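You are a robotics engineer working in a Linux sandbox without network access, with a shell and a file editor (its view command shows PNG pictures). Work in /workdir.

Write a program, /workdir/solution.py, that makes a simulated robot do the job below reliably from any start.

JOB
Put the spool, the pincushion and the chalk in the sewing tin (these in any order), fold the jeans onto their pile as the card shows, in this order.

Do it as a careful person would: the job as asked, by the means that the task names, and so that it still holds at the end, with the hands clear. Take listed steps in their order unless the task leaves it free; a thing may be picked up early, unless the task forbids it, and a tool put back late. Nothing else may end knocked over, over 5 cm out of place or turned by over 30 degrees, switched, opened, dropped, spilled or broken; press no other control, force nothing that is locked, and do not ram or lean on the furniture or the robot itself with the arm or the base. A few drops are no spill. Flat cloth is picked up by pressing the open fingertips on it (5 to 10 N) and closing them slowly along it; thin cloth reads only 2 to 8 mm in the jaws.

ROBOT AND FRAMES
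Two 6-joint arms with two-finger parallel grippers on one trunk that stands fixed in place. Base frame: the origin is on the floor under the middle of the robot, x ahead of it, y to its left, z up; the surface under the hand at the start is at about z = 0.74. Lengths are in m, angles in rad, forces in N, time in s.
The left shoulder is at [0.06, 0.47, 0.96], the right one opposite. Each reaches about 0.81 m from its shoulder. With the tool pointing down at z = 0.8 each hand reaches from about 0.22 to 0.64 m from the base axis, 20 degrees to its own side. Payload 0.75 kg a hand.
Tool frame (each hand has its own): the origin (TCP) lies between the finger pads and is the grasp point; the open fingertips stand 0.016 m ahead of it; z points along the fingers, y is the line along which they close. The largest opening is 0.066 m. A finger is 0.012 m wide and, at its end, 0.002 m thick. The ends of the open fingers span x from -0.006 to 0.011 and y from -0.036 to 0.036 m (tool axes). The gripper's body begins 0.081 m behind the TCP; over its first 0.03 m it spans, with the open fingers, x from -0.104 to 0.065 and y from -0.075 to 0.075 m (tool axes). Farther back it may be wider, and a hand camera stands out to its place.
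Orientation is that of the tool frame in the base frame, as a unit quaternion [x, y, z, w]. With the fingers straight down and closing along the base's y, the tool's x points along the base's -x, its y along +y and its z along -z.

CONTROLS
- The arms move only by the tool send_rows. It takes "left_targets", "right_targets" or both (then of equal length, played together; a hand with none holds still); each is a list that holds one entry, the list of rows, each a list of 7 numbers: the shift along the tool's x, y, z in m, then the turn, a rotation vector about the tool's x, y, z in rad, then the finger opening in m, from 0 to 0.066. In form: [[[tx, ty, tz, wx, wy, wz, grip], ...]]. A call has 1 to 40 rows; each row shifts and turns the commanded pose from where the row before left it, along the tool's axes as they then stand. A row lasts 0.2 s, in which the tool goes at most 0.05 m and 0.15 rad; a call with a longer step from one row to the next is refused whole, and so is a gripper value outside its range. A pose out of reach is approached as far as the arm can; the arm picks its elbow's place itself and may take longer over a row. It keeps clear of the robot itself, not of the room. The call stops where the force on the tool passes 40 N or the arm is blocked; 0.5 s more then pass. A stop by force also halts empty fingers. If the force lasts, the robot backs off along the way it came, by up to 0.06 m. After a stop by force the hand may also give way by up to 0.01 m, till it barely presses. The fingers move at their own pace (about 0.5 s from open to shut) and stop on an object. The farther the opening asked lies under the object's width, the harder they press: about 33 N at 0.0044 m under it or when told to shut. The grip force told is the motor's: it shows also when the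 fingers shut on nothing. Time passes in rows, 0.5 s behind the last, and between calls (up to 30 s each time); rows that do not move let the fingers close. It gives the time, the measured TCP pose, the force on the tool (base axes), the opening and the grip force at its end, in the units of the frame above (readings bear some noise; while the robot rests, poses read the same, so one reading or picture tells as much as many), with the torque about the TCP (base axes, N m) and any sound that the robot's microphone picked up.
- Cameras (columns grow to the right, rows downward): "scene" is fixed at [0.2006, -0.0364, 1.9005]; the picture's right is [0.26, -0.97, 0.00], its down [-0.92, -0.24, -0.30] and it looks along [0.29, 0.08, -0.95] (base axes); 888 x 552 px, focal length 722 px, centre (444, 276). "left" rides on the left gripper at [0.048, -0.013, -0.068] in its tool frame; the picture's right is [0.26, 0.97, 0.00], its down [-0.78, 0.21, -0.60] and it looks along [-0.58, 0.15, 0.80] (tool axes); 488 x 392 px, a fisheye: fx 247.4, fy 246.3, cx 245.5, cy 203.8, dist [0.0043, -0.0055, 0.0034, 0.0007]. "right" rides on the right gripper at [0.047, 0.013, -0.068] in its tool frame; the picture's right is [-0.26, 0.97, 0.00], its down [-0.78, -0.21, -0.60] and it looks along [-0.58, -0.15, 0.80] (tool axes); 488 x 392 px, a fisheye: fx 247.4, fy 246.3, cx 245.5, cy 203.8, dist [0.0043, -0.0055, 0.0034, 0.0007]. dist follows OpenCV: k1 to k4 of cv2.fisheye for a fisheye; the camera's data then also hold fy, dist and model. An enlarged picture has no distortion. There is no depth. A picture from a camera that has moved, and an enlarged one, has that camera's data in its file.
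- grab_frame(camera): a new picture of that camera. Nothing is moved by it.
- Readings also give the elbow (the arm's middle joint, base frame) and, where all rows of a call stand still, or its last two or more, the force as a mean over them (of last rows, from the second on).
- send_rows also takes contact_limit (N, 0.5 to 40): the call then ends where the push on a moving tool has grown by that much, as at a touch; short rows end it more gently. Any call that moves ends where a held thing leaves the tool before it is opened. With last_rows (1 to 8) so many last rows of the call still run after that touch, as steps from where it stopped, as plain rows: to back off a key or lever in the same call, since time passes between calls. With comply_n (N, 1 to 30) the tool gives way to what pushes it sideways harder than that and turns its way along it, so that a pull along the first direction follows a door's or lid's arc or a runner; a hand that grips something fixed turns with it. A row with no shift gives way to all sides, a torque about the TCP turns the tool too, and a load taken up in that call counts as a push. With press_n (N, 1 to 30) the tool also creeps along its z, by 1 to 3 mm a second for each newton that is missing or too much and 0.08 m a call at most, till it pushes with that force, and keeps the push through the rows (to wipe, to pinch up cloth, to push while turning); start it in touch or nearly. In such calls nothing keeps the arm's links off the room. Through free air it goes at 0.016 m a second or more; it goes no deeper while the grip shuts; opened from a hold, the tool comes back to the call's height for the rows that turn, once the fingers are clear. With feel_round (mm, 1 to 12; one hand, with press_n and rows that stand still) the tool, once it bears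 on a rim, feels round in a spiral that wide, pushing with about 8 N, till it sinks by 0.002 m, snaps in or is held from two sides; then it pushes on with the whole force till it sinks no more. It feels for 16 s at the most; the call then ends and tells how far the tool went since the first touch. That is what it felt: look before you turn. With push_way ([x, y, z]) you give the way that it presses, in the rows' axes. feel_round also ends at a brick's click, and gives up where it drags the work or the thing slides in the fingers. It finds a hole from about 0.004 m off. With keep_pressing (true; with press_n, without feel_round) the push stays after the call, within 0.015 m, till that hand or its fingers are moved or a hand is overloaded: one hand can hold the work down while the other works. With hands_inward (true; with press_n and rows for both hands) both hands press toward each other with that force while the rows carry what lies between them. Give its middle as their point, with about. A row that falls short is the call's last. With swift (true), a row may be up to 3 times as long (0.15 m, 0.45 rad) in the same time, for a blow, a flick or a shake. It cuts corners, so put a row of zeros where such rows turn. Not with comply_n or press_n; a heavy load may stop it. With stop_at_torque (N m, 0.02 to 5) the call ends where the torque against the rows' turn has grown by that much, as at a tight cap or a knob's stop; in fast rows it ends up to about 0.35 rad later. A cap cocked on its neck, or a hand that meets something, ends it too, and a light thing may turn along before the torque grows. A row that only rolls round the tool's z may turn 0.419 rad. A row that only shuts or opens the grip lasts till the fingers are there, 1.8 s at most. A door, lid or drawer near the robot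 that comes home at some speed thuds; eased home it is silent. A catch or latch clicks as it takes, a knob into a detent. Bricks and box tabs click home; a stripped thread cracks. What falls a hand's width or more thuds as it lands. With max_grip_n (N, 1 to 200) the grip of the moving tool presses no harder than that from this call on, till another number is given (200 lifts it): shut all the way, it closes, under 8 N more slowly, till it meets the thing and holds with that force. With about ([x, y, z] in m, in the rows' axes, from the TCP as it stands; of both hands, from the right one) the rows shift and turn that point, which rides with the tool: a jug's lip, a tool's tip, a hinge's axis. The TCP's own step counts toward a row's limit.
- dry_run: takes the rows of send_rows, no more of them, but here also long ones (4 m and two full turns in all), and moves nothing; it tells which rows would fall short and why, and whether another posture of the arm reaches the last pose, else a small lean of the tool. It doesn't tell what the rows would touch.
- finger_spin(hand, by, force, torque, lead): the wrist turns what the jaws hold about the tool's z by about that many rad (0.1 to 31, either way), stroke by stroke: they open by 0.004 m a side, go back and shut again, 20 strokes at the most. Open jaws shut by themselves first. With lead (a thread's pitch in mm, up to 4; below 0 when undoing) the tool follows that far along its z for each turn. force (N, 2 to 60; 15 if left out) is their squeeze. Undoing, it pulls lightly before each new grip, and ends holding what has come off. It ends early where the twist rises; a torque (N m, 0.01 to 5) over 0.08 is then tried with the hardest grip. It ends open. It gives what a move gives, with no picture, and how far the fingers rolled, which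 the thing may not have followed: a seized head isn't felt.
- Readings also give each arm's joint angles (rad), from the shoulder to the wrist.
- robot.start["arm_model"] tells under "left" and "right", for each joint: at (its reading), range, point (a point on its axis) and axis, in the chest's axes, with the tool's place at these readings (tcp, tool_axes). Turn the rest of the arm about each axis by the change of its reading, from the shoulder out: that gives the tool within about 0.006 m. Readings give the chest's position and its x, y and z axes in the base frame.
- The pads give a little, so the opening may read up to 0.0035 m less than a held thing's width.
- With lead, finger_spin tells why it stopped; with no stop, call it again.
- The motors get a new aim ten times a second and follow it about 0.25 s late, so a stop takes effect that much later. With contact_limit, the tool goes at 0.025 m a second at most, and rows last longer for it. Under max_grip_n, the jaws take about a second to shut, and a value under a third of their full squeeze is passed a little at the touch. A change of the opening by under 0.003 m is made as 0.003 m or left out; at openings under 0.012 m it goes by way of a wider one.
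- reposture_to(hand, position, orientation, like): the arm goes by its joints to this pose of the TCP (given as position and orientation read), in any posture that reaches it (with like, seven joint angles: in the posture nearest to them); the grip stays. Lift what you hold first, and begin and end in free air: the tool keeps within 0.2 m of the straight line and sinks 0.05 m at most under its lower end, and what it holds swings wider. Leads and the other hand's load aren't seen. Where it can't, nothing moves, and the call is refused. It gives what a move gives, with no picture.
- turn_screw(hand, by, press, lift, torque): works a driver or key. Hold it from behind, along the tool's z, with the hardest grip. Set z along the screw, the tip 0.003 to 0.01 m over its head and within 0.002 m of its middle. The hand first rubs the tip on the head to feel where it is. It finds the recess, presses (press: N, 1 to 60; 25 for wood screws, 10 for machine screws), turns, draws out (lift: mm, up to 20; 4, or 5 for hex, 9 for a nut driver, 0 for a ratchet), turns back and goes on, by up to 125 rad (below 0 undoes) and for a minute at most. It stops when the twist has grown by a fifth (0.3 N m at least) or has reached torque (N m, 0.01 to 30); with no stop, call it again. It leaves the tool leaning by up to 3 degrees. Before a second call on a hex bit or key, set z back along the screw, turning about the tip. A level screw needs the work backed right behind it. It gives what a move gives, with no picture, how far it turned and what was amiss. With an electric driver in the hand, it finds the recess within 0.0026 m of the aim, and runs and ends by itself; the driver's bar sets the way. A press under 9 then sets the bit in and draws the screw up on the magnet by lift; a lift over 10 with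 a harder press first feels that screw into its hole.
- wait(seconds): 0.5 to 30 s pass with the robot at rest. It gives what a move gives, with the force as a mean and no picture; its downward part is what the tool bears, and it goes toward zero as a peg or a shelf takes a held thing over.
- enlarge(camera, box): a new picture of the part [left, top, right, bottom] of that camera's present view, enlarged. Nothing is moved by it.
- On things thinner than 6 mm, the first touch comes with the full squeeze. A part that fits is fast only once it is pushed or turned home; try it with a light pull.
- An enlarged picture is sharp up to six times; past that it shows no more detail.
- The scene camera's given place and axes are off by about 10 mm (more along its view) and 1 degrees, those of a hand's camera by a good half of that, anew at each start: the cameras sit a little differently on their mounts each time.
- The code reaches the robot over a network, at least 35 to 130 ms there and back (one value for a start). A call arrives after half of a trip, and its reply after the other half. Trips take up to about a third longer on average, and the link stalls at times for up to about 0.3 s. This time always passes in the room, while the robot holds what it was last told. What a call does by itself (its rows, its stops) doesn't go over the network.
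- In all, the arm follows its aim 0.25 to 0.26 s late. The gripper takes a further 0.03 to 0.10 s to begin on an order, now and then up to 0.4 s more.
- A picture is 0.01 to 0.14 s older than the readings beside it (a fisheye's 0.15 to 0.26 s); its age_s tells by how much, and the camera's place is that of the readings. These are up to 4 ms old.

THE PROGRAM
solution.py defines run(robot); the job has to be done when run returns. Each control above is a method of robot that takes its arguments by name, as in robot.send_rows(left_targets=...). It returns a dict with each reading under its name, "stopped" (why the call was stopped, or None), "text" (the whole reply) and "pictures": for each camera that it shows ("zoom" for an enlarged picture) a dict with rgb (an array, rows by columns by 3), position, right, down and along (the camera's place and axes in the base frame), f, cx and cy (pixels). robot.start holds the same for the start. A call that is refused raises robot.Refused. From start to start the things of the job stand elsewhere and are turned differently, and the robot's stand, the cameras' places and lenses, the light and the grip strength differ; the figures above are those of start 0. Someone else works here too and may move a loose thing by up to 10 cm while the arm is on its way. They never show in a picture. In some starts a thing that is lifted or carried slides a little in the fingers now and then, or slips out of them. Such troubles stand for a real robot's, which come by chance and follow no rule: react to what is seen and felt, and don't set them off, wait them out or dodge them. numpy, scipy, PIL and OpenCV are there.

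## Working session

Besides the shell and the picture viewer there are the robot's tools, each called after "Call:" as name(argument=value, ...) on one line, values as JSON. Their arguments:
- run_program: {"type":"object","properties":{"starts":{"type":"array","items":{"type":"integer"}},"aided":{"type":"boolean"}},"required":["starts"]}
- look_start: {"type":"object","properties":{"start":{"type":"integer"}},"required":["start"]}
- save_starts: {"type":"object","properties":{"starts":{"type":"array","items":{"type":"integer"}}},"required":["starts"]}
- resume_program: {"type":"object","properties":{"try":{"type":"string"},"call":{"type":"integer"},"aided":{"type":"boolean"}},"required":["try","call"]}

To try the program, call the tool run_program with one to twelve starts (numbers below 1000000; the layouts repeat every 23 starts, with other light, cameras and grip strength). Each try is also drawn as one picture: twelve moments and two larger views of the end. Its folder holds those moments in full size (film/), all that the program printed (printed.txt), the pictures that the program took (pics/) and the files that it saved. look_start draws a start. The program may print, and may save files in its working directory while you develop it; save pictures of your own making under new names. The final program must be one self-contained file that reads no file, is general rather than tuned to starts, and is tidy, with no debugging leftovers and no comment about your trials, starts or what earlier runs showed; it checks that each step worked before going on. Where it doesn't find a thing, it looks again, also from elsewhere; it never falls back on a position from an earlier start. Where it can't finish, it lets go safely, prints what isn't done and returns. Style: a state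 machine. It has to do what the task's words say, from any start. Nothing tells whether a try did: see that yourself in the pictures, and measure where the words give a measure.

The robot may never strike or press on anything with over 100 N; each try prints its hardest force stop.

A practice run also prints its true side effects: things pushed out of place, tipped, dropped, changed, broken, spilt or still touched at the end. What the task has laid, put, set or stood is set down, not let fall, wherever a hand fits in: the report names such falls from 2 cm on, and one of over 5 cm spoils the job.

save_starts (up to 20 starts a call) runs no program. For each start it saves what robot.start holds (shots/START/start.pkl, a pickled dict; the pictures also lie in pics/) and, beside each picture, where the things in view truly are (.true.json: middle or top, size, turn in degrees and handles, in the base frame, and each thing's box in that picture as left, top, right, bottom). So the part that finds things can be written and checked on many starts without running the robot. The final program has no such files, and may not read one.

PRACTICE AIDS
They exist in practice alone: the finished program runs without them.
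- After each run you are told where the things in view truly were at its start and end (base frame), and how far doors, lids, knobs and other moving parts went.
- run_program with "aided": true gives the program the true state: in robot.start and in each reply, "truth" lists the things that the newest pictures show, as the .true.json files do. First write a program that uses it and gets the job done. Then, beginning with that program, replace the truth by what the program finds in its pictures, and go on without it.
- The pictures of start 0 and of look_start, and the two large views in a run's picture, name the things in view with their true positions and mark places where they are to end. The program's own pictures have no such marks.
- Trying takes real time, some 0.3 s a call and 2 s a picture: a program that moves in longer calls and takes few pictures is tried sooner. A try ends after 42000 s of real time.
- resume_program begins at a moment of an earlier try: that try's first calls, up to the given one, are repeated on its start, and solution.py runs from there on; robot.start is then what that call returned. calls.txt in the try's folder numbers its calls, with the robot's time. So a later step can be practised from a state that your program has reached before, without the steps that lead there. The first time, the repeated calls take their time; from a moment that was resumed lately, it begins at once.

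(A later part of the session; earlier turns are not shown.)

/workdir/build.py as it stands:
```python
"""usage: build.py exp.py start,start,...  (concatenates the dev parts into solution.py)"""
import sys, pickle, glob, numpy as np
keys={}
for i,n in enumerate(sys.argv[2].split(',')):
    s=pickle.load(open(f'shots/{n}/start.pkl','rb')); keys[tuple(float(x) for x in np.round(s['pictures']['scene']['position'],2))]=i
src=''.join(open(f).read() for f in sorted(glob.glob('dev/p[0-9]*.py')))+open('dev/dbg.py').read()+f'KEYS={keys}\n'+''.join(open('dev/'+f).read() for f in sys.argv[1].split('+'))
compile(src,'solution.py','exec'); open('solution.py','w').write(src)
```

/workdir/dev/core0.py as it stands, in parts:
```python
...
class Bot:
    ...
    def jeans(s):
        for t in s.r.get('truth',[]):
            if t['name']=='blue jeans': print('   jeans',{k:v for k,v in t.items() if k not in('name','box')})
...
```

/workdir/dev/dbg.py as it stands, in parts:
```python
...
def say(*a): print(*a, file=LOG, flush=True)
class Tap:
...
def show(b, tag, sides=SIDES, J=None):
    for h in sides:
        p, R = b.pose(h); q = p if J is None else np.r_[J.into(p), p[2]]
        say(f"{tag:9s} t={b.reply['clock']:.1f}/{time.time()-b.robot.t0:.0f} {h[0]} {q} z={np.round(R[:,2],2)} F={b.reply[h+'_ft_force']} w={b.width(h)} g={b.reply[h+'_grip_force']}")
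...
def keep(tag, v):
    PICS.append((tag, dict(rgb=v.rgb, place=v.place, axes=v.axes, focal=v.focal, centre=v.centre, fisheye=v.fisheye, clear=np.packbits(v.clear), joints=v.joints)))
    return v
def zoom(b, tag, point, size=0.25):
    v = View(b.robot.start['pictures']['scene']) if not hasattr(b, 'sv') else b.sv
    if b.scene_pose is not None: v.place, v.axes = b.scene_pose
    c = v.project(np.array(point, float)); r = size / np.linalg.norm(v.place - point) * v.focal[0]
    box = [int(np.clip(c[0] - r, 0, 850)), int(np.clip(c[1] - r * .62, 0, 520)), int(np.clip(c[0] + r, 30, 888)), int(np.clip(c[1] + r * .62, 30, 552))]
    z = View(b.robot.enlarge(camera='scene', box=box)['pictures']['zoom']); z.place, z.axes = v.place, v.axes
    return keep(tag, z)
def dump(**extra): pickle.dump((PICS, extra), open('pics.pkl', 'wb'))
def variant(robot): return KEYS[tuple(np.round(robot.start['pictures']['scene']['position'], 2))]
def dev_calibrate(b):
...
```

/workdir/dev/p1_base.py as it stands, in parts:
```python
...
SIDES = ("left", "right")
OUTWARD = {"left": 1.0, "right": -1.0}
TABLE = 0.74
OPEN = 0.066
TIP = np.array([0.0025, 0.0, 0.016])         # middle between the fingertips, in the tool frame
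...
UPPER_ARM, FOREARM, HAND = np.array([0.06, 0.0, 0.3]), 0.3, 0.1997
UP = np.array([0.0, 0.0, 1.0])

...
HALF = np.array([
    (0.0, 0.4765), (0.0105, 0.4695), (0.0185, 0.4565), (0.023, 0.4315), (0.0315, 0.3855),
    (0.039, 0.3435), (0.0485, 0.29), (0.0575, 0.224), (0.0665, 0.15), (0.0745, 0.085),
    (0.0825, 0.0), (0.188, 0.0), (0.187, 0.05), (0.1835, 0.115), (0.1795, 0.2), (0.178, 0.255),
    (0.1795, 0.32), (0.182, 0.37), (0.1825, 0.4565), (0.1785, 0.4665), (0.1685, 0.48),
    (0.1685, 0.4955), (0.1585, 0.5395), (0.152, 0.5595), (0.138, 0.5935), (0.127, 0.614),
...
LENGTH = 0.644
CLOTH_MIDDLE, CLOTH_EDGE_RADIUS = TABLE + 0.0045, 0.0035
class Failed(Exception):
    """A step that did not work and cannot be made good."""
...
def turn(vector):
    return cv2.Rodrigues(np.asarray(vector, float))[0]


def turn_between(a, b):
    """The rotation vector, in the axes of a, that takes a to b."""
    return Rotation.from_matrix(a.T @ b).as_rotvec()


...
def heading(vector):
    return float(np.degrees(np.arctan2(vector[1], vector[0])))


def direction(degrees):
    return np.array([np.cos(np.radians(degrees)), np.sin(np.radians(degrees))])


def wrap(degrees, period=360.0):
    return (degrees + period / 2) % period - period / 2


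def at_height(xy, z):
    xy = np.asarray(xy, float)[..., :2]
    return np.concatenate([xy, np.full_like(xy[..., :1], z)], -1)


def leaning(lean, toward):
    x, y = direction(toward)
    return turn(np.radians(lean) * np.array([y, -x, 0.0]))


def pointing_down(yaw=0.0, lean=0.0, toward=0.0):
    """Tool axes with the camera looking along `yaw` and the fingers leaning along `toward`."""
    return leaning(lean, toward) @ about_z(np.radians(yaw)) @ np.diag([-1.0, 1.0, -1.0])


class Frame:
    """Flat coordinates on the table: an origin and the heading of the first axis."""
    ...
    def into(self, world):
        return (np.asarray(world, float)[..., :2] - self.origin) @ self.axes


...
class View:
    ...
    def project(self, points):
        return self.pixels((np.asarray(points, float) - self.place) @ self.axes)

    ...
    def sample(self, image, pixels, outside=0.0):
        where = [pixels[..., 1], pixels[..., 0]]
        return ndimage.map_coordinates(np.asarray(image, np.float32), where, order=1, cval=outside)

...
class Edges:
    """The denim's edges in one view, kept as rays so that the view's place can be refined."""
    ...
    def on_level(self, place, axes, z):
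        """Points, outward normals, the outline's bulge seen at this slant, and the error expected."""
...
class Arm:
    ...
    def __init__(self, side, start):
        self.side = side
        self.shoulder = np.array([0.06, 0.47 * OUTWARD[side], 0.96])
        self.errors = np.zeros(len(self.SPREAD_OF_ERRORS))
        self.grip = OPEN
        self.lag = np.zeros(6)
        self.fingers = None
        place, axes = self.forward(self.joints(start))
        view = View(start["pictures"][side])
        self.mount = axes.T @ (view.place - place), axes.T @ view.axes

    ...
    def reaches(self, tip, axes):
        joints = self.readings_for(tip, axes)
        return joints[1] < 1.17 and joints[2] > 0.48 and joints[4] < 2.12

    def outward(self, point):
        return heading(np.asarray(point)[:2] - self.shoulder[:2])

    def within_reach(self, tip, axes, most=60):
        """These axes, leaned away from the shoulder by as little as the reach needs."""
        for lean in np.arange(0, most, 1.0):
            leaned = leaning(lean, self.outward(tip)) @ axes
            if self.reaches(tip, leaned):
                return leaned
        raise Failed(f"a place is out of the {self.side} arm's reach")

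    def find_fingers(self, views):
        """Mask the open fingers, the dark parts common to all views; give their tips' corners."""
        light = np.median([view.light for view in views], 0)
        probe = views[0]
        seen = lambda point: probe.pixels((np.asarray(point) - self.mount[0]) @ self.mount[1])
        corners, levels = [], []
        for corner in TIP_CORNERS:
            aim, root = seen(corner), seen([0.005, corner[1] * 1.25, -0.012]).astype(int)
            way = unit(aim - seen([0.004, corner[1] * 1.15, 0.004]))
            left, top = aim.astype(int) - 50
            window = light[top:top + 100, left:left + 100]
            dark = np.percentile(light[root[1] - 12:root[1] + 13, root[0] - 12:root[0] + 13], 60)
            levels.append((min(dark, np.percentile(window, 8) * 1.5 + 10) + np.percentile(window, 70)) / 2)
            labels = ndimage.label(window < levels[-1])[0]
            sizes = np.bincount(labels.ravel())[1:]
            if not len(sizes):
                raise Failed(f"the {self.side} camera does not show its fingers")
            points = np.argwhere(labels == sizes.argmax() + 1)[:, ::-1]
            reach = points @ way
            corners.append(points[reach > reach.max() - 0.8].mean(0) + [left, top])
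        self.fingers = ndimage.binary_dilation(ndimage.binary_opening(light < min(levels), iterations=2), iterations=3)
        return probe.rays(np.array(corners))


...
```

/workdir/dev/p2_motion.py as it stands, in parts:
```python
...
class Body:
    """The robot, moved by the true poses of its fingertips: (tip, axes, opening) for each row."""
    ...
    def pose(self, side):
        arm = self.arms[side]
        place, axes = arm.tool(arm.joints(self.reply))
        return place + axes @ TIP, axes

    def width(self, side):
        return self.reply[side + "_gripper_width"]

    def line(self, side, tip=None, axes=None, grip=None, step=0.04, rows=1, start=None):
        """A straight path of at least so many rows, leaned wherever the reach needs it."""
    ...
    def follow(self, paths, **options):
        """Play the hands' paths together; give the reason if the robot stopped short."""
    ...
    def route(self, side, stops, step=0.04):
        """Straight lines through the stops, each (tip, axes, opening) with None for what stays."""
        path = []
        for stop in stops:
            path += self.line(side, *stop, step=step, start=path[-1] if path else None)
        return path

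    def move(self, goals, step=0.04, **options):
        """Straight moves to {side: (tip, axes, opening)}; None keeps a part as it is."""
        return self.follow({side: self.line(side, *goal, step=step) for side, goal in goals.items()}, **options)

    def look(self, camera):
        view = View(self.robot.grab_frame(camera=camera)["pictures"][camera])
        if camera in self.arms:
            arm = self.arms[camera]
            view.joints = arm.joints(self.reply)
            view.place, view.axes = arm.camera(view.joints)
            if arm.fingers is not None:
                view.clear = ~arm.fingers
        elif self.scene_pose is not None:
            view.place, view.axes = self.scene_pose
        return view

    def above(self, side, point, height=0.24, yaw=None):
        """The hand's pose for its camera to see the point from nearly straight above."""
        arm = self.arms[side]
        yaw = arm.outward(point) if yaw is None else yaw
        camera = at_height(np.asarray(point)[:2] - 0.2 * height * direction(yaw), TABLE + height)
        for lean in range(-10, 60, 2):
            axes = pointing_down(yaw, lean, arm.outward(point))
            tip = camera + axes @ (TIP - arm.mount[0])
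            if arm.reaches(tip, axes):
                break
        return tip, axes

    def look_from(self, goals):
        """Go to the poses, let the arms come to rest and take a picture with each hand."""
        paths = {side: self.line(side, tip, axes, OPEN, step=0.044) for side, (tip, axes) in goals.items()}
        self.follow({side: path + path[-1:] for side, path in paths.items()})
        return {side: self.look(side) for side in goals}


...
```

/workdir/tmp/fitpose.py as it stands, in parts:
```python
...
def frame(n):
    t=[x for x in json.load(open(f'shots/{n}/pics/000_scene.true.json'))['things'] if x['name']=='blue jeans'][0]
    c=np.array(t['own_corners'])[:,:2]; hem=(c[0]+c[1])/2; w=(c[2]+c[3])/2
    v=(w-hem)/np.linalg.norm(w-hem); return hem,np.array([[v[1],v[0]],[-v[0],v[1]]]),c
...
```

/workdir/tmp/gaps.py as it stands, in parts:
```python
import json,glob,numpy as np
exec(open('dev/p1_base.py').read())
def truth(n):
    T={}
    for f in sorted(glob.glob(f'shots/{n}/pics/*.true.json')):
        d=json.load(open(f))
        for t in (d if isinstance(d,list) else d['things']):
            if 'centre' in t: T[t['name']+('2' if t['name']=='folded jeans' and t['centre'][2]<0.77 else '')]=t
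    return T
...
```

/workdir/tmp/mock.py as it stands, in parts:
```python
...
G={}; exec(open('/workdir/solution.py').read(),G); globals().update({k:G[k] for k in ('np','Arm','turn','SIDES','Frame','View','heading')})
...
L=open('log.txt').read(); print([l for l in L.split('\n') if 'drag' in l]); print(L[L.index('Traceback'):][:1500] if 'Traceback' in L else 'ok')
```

View /workdir/tmp/t.png

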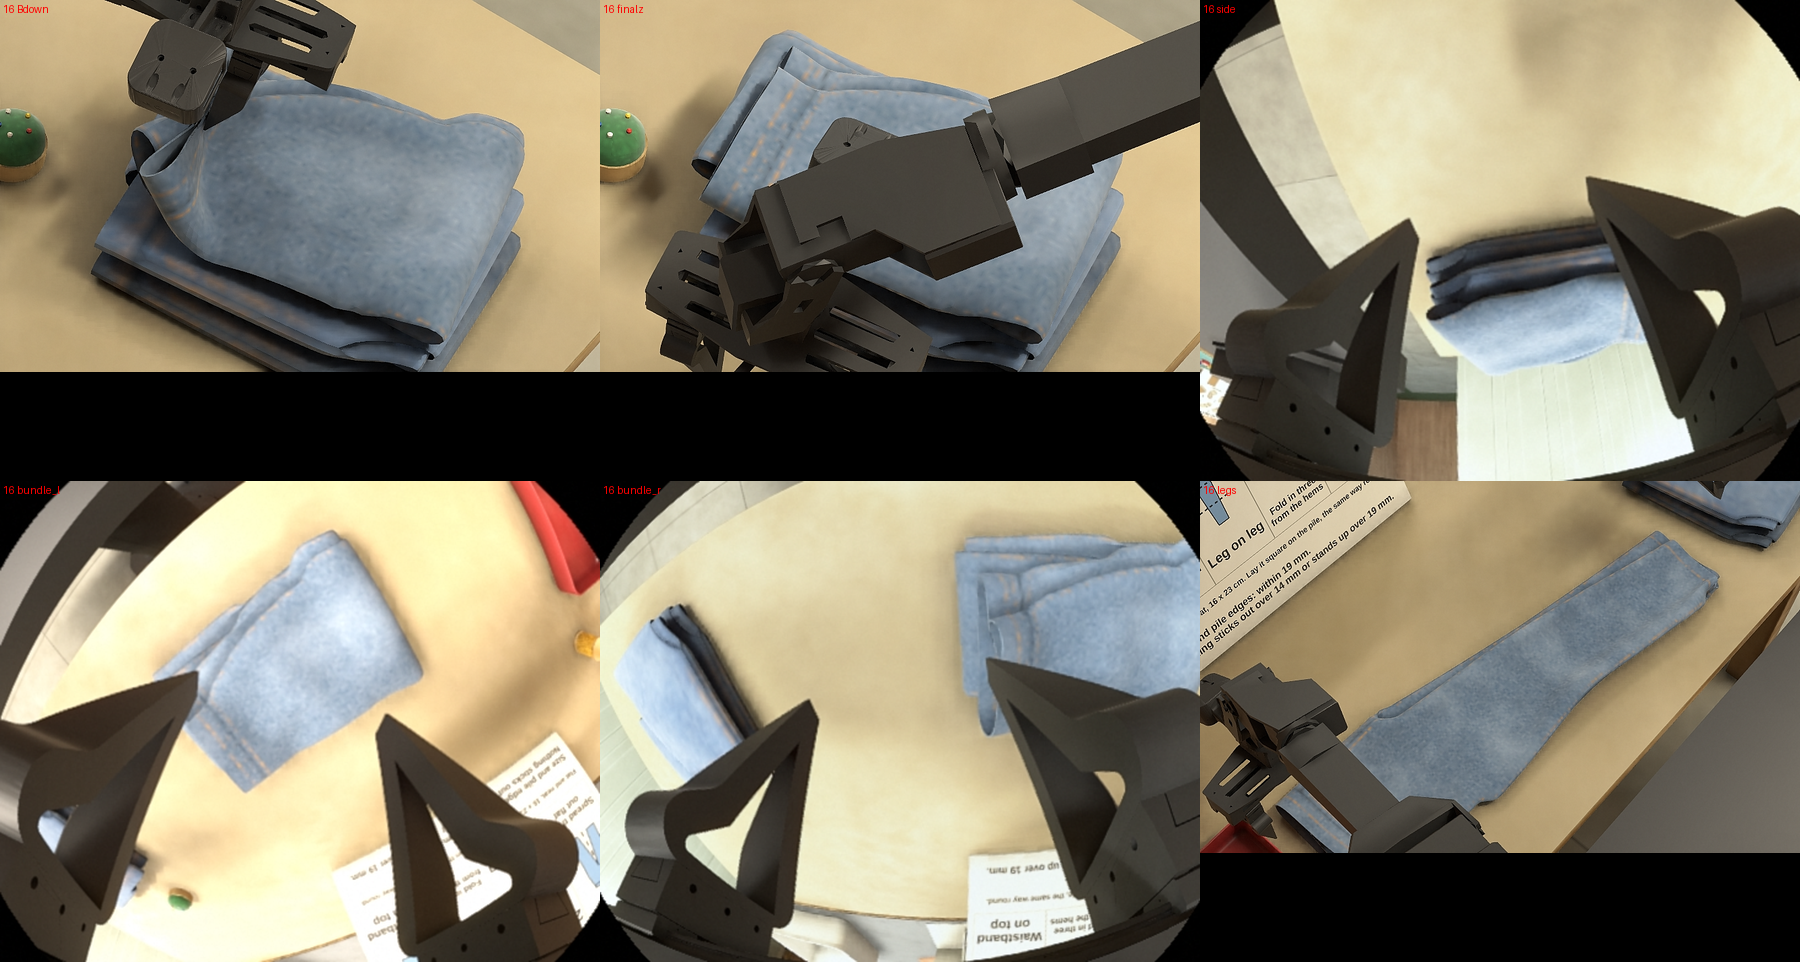

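```bash
cd /workdir && cat tmp/mock.py && python3 - <<'E'
import re
s=open('dev/p1_base.py').read()
s=s.replace("        self.fingers = None\n","        self.fingers, self.finger_light = None, 0.0\n")
s=s.replace("        self.fingers = ndimage.binary_dilation(ndimage.binary_opening(light < min(levels), iterations=2), iterations=3)\n","        self.finger_light = min(levels)\n        self.fingers = ndimage.binary_dilation(ndimage.binary_opening(light < min(levels), iterations=2), iterations=3)\n")
open('dev/p1_base.py','w').write(s)
s=open('dev/p2_motion.py').read()
s=s.replace("""            if arm.fingers is not None:
                view.clear = ~arm.fingers
""","""            if arm.fingers is not None and self.width(camera) > OPEN - 0.003:
                view.clear = ~arm.fingers
            else:
                grey = (view.light < arm.finger_light) & (np.abs(view.blueness) < 0.07)
                view.clear = ~ndimage.binary_dilation(ndimage.binary_opening(grey, iterations=3), iterations=4)
""")
a=s.index("    def above("); b=s.index("    def look_from(")
s=s[:a]+'''    def above(self, side, point, height=0.24, yaw=None):
        """The hand's pose for its camera to see the point from above, between the fingers."""
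        arm = self.arms[side]
        yaw = arm.outward(point) if yaw is None else yaw
        camera = at_height(np.asarray(point)[:2] - 0.2 * height * direction(yaw), TABLE + height)
        leans = [(lean, yaw) for lean in range(-10, 12, 2)] + [(lean, arm.outward(point)) for lean in range(0, 60, 2)]
        for lean, toward in leans:
            axes = pointing_down(yaw, lean, toward)
            tip = camera + axes @ (TIP - arm.mount[0])
            if arm.reaches(tip, axes):
                break
        return tip, axes

'''+s[b:]
open('dev/p2_motion.py','w').write(s)
E
cat > dev/p3_cloth.py <<'E'


# ---------------------------------------------------------------- seeing cloth

def outer_edge(v):
    """How far the outer seam of the spread jeans lies from their centre line."""
    return np.interp(v, HALF[11:-1, 1], HALF[11:-1, 0])


def near_seam_shift(view, jeans, v):
    """By how much the near leg's outer seam, about v, lies across from where the frame has it."""
    points, normals, error = Edges(view, 600).on_level(view.place, view.axes, CLOTH_MIDDLE)
    local = jeans.into(points)
    shift = local[:, 0] + outer_edge(local[:, 1])
    good = ((normals @ jeans.axes)[:, 0] < -0.7) & (np.abs(shift) < 0.05) & (error < 0.006)
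    good &= (np.abs(local[:, 1] - v) < 0.14) & (local[:, 1] > 0.02) & (local[:, 1] < LENGTH - 0.04)
    return float(np.median(shift[good])) if good.sum() > 10 else 0.0


class Footprint:
    """Where denim lies about the origin of a frame, on a grid, as far as all the views agree."""

    CELL = 0.002

    def __init__(self, views, frame, half, levels, without=None):
        self.frame = frame
        self.along, self.across = (np.arange(-h, h, self.CELL) + self.CELL / 2 for h in half)
        self.local = np.stack(np.meshgrid(self.along, self.across, indexing="ij"), -1)
        points = frame.out(self.local)
        filled = np.zeros(points.shape[:2], bool)
        for z in levels:
            denim, bare = np.zeros((2, *filled.shape), bool)
            for view in views:
                pixels = view.project(at_height(points, z))
                seen = view.sample(view.clear & (view.light > 25), pixels) > 0.99
                blueness = view.sample(view.blueness, pixels)
                denim |= seen & (blueness > -0.02)
                bare |= seen & (blueness <= -0.02)
            filled |= denim & ~bare
        if without is not None:
            filled &= ~without(points)
        labels = ndimage.label(ndimage.binary_opening(filled, iterations=2))[0]
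        self.mask = ndimage.binary_fill_holes(labels == np.argmax(np.bincount(labels.ravel(), minlength=2)[1:]) + 1)

    def end(self):
        """The end of the cloth that faces along the frame: its middle, its heading and its width."""
        columns = self.mask.sum(0) > 8
        if columns.sum() < 20:
            return None
        reach = np.where(self.mask, self.along[:, None], -1.0).max(0)[columns] + self.CELL / 2
        across = self.across[columns]
        front = reach > np.percentile(reach, 80) - 0.022
        for _ in range(3):
            slope, offset = np.polyfit(across[front], reach[front], 1)
            front = np.abs(reach - slope * across - offset) < 0.012
        low, high = across[front].min(), across[front].max()
        inner = front & (np.abs(across - (low + high) / 2) < 0.36 * (high - low))
        slope, offset = np.polyfit(across[inner], reach[inner], 1)
        middle = self.frame.out([offset + slope * (low + high) / 2, (low + high) / 2])
        return middle, self.frame.yaw - np.degrees(np.arctan(slope)), high - low + self.CELL

    def box(self, turns=np.arange(-15, 15.1, 0.5)):
        """The tightest rectangle about the cloth, turned from the frame by one of `turns`: frame and size."""
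        rim = self.local[self.mask & ~ndimage.binary_erosion(self.mask)]
        if len(rim) < 50:
            return None
        spans = [np.percentile(Frame((0, 0), t).into(rim), [1, 99], axis=0) for t in turns]
        best = int(np.argmin([np.prod(high - low) for low, high in spans]))
        low, high = spans[best]
        middle = self.frame.out(Frame((0, 0), turns[best]).out((low + high) / 2))
        return Frame(middle, self.frame.yaw + turns[best]), high - low + self.CELL


# ---------------------------------------------------------------- handling cloth

class Pinch:
    """A hold on all layers at an edge: one finger presses on the cloth, the other scoops from the table."""

    STAND_OFF = 0.010

    def __init__(self, arm, edge, inward, camera_side, depth, tilt, thickness):
        self.side, self.tilt, self.thickness = arm.side, np.radians(tilt), thickness
        self.opening = min(OPEN, (depth + self.STAND_OFF) / np.cos(self.tilt))
        span = self.opening * np.cos(self.tilt)
        self.held = edge + direction(inward) * (span - self.STAND_OFF)
        stances = sorted((lean + 0.7 * abs(twist), lean, twist) for lean in range(0, 36, 2) for twist in range(-32, 33, 8))
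        for _, lean, self.twist in stances:
            yaw = inward + self.twist + camera_side
            toward = yaw if abs(wrap(yaw - arm.outward(edge))) < 90 else yaw + 180
            self.axes = leaning(tilt, inward + self.twist) @ pointing_down(yaw, lean, toward)
            self.way = direction(inward + self.twist)
            self.middle = self.held - self.way * span / 2
            if arm.reaches(at_height(self.middle + 0.008 * direction(arm.outward(edge)), TABLE - 0.004), self.axes):
                break
        else:
            raise Failed(f"an edge of the jeans is out of the {arm.side} arm's reach")
        self.lead = 0.002 + 0.009 * abs(self.way @ direction(arm.outward(edge)))

    def approach(self, body):
        rise = self.opening / 2 * np.sin(self.tilt)
        low = at_height(self.middle, TABLE + max(rise, self.thickness - rise) + 0.002)
        path = body.line(self.side, low + 0.05 * UP, self.axes, self.opening)
        return path + body.line(self.side, low, step=0.02, start=path[-1])

    def close(self, body):
        """Shut the fingers so that the inner one stays where it is and the outer one stays on the table."""
        tip, axes = body.pose(self.side)
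        self.held = tip[:2] + self.way * self.opening / 2 * np.cos(self.tilt)
        travel = (self.opening - self.thickness / 2) / 2
        first = tip + at_height(self.way * self.lead, 0.0), axes, self.opening
        last = first[0] + at_height(self.way * (travel * np.cos(self.tilt) + 0.003), -travel * np.sin(self.tilt))
        path = [first] + body.line(self.side, last, grip=0.0, rows=6, start=first)
        return path + path[-1:] * 2


def pinch(body, holds, press):
    """Take the holds together; tell whether each hand has cloth in it."""
    body.follow({hold.side: hold.approach(body) for hold in holds})
    show(body, 'near', [h.side for h in holds])  #D
    body.follow({hold.side: body.line(hold.side, rows=4) for hold in holds}, press_n=press)
    show(body, 'press', [h.side for h in holds])  #D
    body.follow({hold.side: hold.close(body) for hold in holds}, press_n=press)
    show(body, 'pinch', [h.side for h in holds]); say('   held', [(h.held, h.twist) for h in holds])  #D
    return all(body.width(hold.side) > 0.001 for hold in holds)


def let_go(body, ways, sweep=0.055):
    """Open the fingers, stroke the edge that they held flat along {side: way}, and rise."""
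    paths = {}
    for side, way in ways.items():
        tip, axes = body.pose(side)
        paths[side] = [(tip - at_height(way * 0.004, 0.0), axes, 0.032 if body.width(side) < 0.012 else 0.046)]
    body.follow(paths)
    show(body, 'open', ways)  #D
    for side, way in ways.items():
        end = body.pose(side)[0] + at_height(way * sweep, 0.0)
        end[0] = max(end[0], NEAREST)
        paths[side] = body.route(side, [(end,), (end + 0.07 * UP,)], step=0.025)
    body.follow(paths)


def arc(body, side, end, profile, axes, rows=None):
    """A path to above `end` through (share of the way, z) pairs, turning evenly into `axes`."""
    tip, axes_from = body.pose(side)
    shares, heights = np.array([(0.0, tip[2]), *profile]).T
    corners = np.c_[tip[:2] + shares[:, None] * (np.asarray(end)[:2] - tip[:2]), heights]
    lengths = np.r_[0, np.cumsum(np.linalg.norm(np.diff(corners, axis=0), axis=1))]
    twist = turn_between(axes_from, axes)
    rows = rows or int(np.ceil(max(lengths[-1] / 0.034, np.linalg.norm(twist) / 0.13)))
    path = []
    for share in np.arange(1, rows + 1) / rows:
        point = np.array([np.interp(share * lengths[-1], lengths, corners[:, k]) for k in range(3)])
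        path.append((point, body.arms[side].within_reach(point, axes_from @ turn(share * twist)), body.arms[side].grip))
    return path
E
sed -i 's/^UP = np.array(\[0.0, 0.0, 1.0\])/UP = np.array([0.0, 0.0, 1.0])\nNEAREST = 0.232                              # a low hand keeps this far ahead, off the robot'"'"'s stand/' dev/p1_base.py
cat > dev/e7.py <<'E'
# mirror, hem tilt, hem press, hem depth, waist tilt, waist press, waist depth, bundle tilt, press, depth, drape lean
VAR=[(1,8,10,.042,14,8,.040,22,12,.045,0),(0,8,10,.042,22,8,.040,30,10,.045,15),(1,8,12,.036,22,10,.046,38,10,.042,15),
     (0,14,8,.040,14,10,.046,30,10,.045,0),(1,14,8,.034,30,8,.040,22,10,.050,15),(0,20,8,.040,22,8,.034,38,8,.042,0)]*2
def see_end(b,view,point,out,z,tag,without=None):
    e=Footprint([keep(tag,view)],Frame(point,out),(0.09,0.12),[z],without).end(); say(tag,'expected',point,round(out,1),'found',e[0],round(e[1],1),round(e[2],3)); return e
def run(robot):
    b=Body(Tap(robot)); V=VAR[variant(robot)]; say(V); mirror,htilt,hpress,hdepth,wtilt,wpress,wdepth,btilt,bpress,bdepth,dlean=V; L,R=b.arms['left'],b.arms['right']
    try:
        J,_=dev_calibrate(b); W=lambda uv,z: at_height(J.out(uv),z); pile=b.robot.pile; PF=Frame(pile['centre'],pile['yaw']+90)
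        on_pile=lambda p:(np.abs(PF.into(p))<[0.125,0.098]).all(-1)
        # leg on leg
        holds=[Pinch(L,J.out((outer_edge(0.55),0.55)),J.yaw+195,90,0.028,3,0.008),Pinch(R,J.out((0.188,0.03)),J.yaw+180,-90,0.025,3,0.008)]
        pinch(b,holds,6); truth(b,'Lpinch',J)
        draw=max(0,0.43-J.origin[0]); draw*=draw>0.012; K=Frame(J.out((draw,0)),J.yaw); say('   draw',draw)
        if draw: b.move({h.side:(b.pose(h.side)[0]+at_height(J.axes[:,0]*(draw+0.012),0.025),) for h in holds},step=0.015); truth(b,'Ldraw',J)
        paths={}
        for h in holds:
            r,v=J.into(h.held); top=0.75 if h.side=='left' else 0.62
            paths[h.side]=arc(b,h.side,K.out((0.03*r,v)),[(0.2,TABLE+0.008+0.38*r),(0.55,TABLE+0.008+top*r),(1,TABLE+0.008+top*r)],pointing_down(J.yaw-90*OUTWARD[h.side]),rows=6)
            paths[h.side]+=paths[h.side][-1:]
        b.follow(paths); show(b,'Lapex'); truth(b,'Lapex',J)
        for h in holds:
            r,v=J.into(h.held); s=OUTWARD[h.side]; shift=near_seam_shift(keep('Lapex'+h.side[0],b.look(h.side)),K,v)
            end=K.out((-r+shift+(0.004 if s>0 else -0.010),v+0.003*s)); end[0]=max(end[0],NEAREST)
            twist=(15*(s>0)+mirror*h.twist*np.clip((end[0]-0.24)/0.04,0,1))
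            paths[h.side]=arc(b,h.side,end,[(0.4,TABLE+0.008+(0.55 if s>0 else 0.44)*r),(0.75,TABLE+0.008+0.28*r),(1,TABLE+0.02)],pointing_down(J.yaw-90*s-twist),rows=6)
            say('   shift',h.side,round(shift,4),'held',J.into(h.held),'aim',J.into(end))
        b.follow(paths); show(b,'Ldown',J=J)
        let_go(b,{h:direction(J.yaw+180) for h in SIDES})
        hem,waist=K.out((-0.135,0)),K.out((-0.063,LENGTH))
        vs=b.look_from({'left':b.above('left',waist,yaw=J.yaw),'right':b.above('right',hem,yaw=J.yaw)})
        hem,_,_=see_end(b,vs['right'],hem,J.yaw-90,0.748,'hem',on_pile); waist,_,_=see_end(b,vs['left'],waist,J.yaw+90,0.748,'waist')
        zoom(b,'legs',W((-0.08,0.32),0.76),0.38); truth(b,'legs',J)
        K=Frame(waist,heading(waist-hem)-heading([0.072,LENGTH])); d=K.axes[:,1]
        # hem third
        h=Pinch(R,hem,K.yaw+90,-90,hdepth,htilt,0.012); pinch(b,[h],hpress); keep('Hpinch',b.look('right')); depth=(h.held-hem)@d
        drag=0.035
        while not R.reaches(at_height(K.out((-0.055,-0.294-depth))+d*(0.02-drag),0.76),pointing_down(0,6,60)): drag+=0.005
        p=b.pose('right')[0]; say('   drag',drag)
        b.follow({'right':b.route('right',[(at_height(p[:2]+d*0.01,0.80),),(at_height(p[:2]+d*(0.022-drag),0.825),),(at_height(p[:2]+d*(0.09-drag),0.86),pointing_down(K.yaw))],step=0.03),
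                  'left':b.line('left',*b.above('left',waist-d*drag,yaw=K.yaw))}); show(b,'Hlift',['right']); keep('Hlift',b.look('right'))
        waist,_,_=see_end(b,b.look('left'),waist-d*drag,K.yaw+90,0.748,'waist2'); K=Frame(waist,K.yaw); truth(b,'Hlift',J)
        land=K.out((-0.055,-0.284-depth)); say('   aim',land)
        b.follow({'right':arc(b,'right',land,[(0.3,0.865),(0.55,0.835),(0.8,0.795),(1,0.768)],pointing_down(K.yaw))}); show(b,'Hdown',['right'])
        let_go(b,{'right':d})
        fold=K.out((-0.057,-0.474))
        vs=b.look_from({'left':b.above('left',waist,yaw=K.yaw),'right':b.above('right',fold,yaw=K.yaw)})
        fold,_,_=see_end(b,vs['right'],fold,K.yaw-90,0.752,'fold',on_pile); waist,_,_=see_end(b,vs['left'],waist,K.yaw+90,0.748,'waist3')
        zoom(b,'hemfold',W((-0.08,0.37),0.76),0.3); truth(b,'hemfold',J)
        K=Frame(fold,heading(waist-fold)-heading([0.057,0.474])); d=K.axes[:,1]
        # waist third
        h=Pinch(L,waist,K.yaw-90,90,wdepth,wtilt,0.012); pinch(b,[h],wpress); keep('Wpinch',b.look('left')); depth=(waist-h.held)@d
        drag=0
        while not L.reaches(at_height(K.out((0.05,depth-0.014))+d*(drag-0.02),0.77),pointing_down(0)): drag+=0.005
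        p=b.pose('left')[0]; say('   drag',drag)
        b.follow({'left':b.route('left',[(at_height(p[:2]-d*0.015,0.81),),(at_height(p[:2]+d*(drag-0.05 if drag else -0.05),0.865),),(at_height(p[:2]+d*(drag-0.125),0.915),pointing_down(K.yaw))],step=0.03),
                  'right':b.line('right',*b.above('right',fold+d*(drag-0.01),yaw=K.yaw))}); show(b,'Wlift',['left']); keep('Wliftl',b.look('left'))
        fold,out,_=see_end(b,b.look('right'),fold+d*drag,K.yaw-90,0.752,'fold2',on_pile); K=Frame(fold,K.yaw); truth(b,'Wlift',J)
        zoom(b,'Wlift',at_height(fold+d*0.2,0.78),0.3)
        land=K.out((0.05,depth-0.014)); say('   aim',land)
        b.follow({'left':arc(b,'left',land,[(0.35,0.915),(0.6,0.865),(0.82,0.81),(1,0.777)],pointing_down(K.yaw)),'right':b.line('right',[0.36,-0.3,0.93],pointing_down(0))}); show(b,'Wdown',['left'])
        let_go(b,{'left':-d})
        b.move({'left':b.above('left',K.out((0.025,0.23)),yaw=K.yaw)}); views=[]
        for i,u in enumerate((0.13,-0.01)):
            for s,v in b.look_from({'left':b.above('left',K.out((u,0.24)),yaw=K.yaw),'right':b.above('right',K.out((u,-0.01)),yaw=K.yaw)}).items(): views.append(keep(f'bundle{i}{s[0]}',v))
        F=Footprint(views,Frame(K.out((0.025,0.115)),K.yaw-90),(0.2,0.15),[0.748,0.76,0.772],on_pile); B,size=F.box(); say('bundle box',J.into(B.origin),B.yaw-J.yaw+90,size)
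        truth(b,'bundleB',B); truth(b,'bundle',J)
        # onto the pile
        h=Pinch(R,B.out((size[0]/2,-0.007)),B.yaw+180,-90,bdepth,btilt,0.03); d=h.way
        b.move({'left':([0.38,0.42,0.97],pointing_down(-40))}); zoom(b,'bundle',at_height(B.origin,0.76),0.2)
        pinch(b,[h],bpress); keep('Bpinch',b.look('right')); held=B.into(h.held); say('   held in bundle',held)
        p=b.pose('right')[0]
        b.follow({'right':b.route('right',[(at_height(p[:2]+d*0.03,0.84),),(at_height(p[:2]+d*0.08,0.95),pointing_down(B.yaw+90)),(at_height(p[:2]+d*0.03,1.02),)],step=0.035),
                  'left':b.line('left',np.array([0.38,0.44,0.97]),pointing_down(-90,35,-90))}); show(b,'Blift',['right'])
        keep('Bliftl',b.look('left')); truth(b,'Blift',B)
        e=PF.axes[:,0]; A=pointing_down(PF.yaw+90)
        b.follow({'right':b.route('right',[(at_height(PF.out((-0.09,0.15)),1.04),A),(at_height(PF.out((-0.11,held[1])),1.03),A)],step=0.035)}); show(b,'Bover',['right'],PF); truth(b,'Bover',PF)
        zoom(b,'Bover',at_height(PF.origin,0.9),0.25)
        land=PF.out((held[0]+0.008,held[1]))
        b.follow({'right':arc(b,'right',land,[(0.12,0.99),(0.4,0.94),(0.7,0.88),(0.9,0.84),(1,0.82)],leaning(dlean,PF.yaw+180)@A)}); show(b,'Bdown',['right'],PF); say('   aim',PF.into(land))
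        let_go(b,{'right':e},0.07); views=[]
        for i,q in enumerate(((0.15,0.09),(0.15,-0.09),(-0.05,-0.09),(-0.05,0.09))):
            views.append(keep(f'final{i}',b.look_from({'right':b.above('right',PF.out(q),0.32,PF.yaw)})['right']))
        F=Footprint(views,PF,(0.2,0.17),[0.80,0.815,0.83]); B,size=F.box([0]); say('final box',PF.into(B.origin),size)
        b.move({'right':([0.45,-0.12,0.97],pointing_down(0))}); zoom(b,'finalz',at_height(PF.origin,0.8),0.2); truth(b,'final',PF)
    except Exception:
        import traceback; say(traceback.format_exc())
    finally:
        dump(J=(J.origin,J.yaw),P=(PF.origin,PF.yaw))
E
```

```text
"""mock.py starts : kinematic smoke test of solution.py (no cloth, no vision)"""
import sys,pickle,json,glob,os
os.makedirs('/tmp/mock',exist_ok=True); os.chdir('/tmp/mock')
G={}; exec(open('/workdir/solution.py').read(),G); globals().update({k:G[k] for k in ('np','Arm','turn','SIDES','Frame','View','heading')})
class Fake:
    class Refused(Exception): pass
    def __init__(s,n):
        s.start=pickle.load(open(f'/workdir/shots/{n}/start.pkl','rb')); s.r=dict(s.start); s.arms={h:Arm(h,s.start) for h in SIDES}
        s.pose={h:a.forward(a.joints(s.start)) for h,a in s.arms.items()}; s.t=0; T={}
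        for f in glob.glob(f'/workdir/shots/{n}/**/*.true.json',recursive=True):
            d=json.load(open(f))
            for t in (d if isinstance(d,list) else d.get('things',d.get('truth',[]))): T[t['name'],t.get('centre',[0,0,0])[2]>0.77,'centre' in t]=t
        s.T=list(T.values())
        if ('folded jeans',True,True) not in T: s.T.append(dict(name='folded jeans',centre=[0.41,-0.48,0.779],yaw=-90))
        s.r['truth']=s.T; s.r['text']=''; s.r['stopped']=None
    def send_rows(s,**kw):
        s.r=dict(s.r)
        for h in SIDES:
            if h+'_targets' not in kw: continue
            rows=kw[h+'_targets'][0]; assert len(rows)<=40; p,R=s.pose[h]
            for r in rows:
                assert np.linalg.norm(r[:3])<=0.05 and np.linalg.norm(r[3:6])<=0.15 and 0<=r[6]<=0.066,r
                p=p+R@r[:3]; R=R@turn(r[3:6]); q=s.arms[h].inverse(p,R)
                if np.linalg.norm(s.arms[h].forward(q)[0]-p)>0.003 or q[4]>2.2 or abs(q[5])>3.1 or abs(q[3])>3.1: print('  bad pose',h,np.round(p,3),np.round(q,2))
            s.pose[h]=p,R; m=-G['OUTWARD'][h]; q=q*[m,1,1,m,1,m]; s.r[h+'_joint angles']=[q[0],q[1],0,*q[2:]]; s.r[h+'_gripper_width']=max(0.005,rows[-1][6]); s.r[h+'_ft_force']=[0,0,0]
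        s.t+=0.5+0.2*len(rows); s.r['clock']=s.t
        return s.r
    def grab_frame(s,camera): return s.r
    def enlarge(s,camera,box): return dict(s.r,pictures={'zoom':s.start['pictures']['scene']})
for n in sys.argv[1].split(','):
    f=Fake(n); j=[t for t in f.T if t['name']=='blue jeans'][0]; c=np.array(j['own_corners'])[:,:2]
    def cal(b):
        b.move({h:(np.array([0.36,0.24*G['OUTWARD'][h],0.97]),G['pointing_down'](0)) for h in SIDES}); return Frame((c[0]+c[1])/2,heading(c[1]-c[0])),None
    G['dev_calibrate']=cal
    G['see_end']=lambda b,h,point,out,z,tag,yaw=0,views=None,without=None:(views or b.look_from({h:b.above(h,point,yaw=yaw)}),(point,out,0.1))[1]
    G['run'](f); print(n,'time',f.t)
L=open('log.txt').read(); print([l for l in L.split('\n') if 'drag' in l]); print(L[L.index('Traceback'):][:1500] if 'Traceback' in L else 'ok')
```

```bash
cd /workdir && python3 - <<'E'
s=open('tmp/mock.py').read()
a=s.index("    G['see_end']="); b=s.index("    G['run'](f)")
s=s[:a]+"""    G['see_end']=lambda b,v,point,out,z,tag,without=None:(point,out,0.1)
    G['near_seam_shift']=lambda *a:0.0
    G['Footprint'].box=lambda s,*a:(s.frame,np.array([0.23,0.18]))
"""+s[b:].replace("print(n,'time',f.t)","L=open('log.txt').read(); print(n,'time',round(f.t),[l.strip() for l in L.split('\\n') if 'drag' in l or 'draw' in l[:8]][-3:])").replace("print([l for l in L.split('\\n') if 'drag' in l]); ","")
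open('tmp/mock.py','w').write(s)
E
python3 build.py e7.py 16,18,1,7,8,9,11,4,20,5,10,13 && python3 tmp/mock.py 16,18,1,7,8,9,11,4,20,5,10,13
```

```text
16 time 80 ['draw 0', 'drag 0.035', 'drag 0.13000000000000003']
18 time 81 ['draw 0', 'drag 0.035', 'drag 0.2000000000000001']
1 time 80 ['draw 0.0', 'drag 0.035', 'drag 0.12000000000000004']
7 time 81 ['Ldraw     JEANS [[-188, 0, 9], [188, 0, 9], [127, 644, 8], [-124, 643, 11], [0, 645, 2], [0, 319, 4]] top 0.759 open 1.0', 'drag 0.035', 'drag 0.08']
8 time 80 ['draw 0.0', 'drag 0.035', 'drag 0.035']
9 time 83 ['Ldraw     JEANS [[-188, 0, 9], [188, 0, 9], [127, 644, 8], [-124, 643, 11], [-1, 645, 2], [0, 319, 4]] top 0.759 open 1.0', 'drag 0.035', 'drag 0.19000000000000009']
11 time 79 ['draw 0', 'drag 0.035', 'drag 0.11000000000000003']
4 time 79 ['draw 0', 'drag 0.035', 'drag 0.1950000000000001']
20 time 79 ['draw 0', 'drag 0.035', 'drag 0.17500000000000007']
5 time 79 ['draw 0', 'drag 0.035', 'drag 0.10000000000000002']
10 time 80 ['draw 0.0', 'drag 0.035', 'drag 0.085']
13 time 81 ['draw 0', 'drag 0.035', 'drag 0.15000000000000005']
ok
```

```bash
cd /workdir && sed -i "s/d\*(drag-0.02),0.77),pointing_down(0)): drag/d*(drag-0.02),0.77),pointing_down(0,8,-60)): drag/" dev/e7.py && python3 build.py e7.py 16,18,1,7,8,9,11,4,20,5,10,13 && python3 tmp/mock.py 18,8
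```

```text
18 time 80 ['draw 0', 'drag 0.035', 'drag 0.17000000000000007']
8 time 80 ['draw 0.0', 'drag 0.035', 'drag 0']
ok
```

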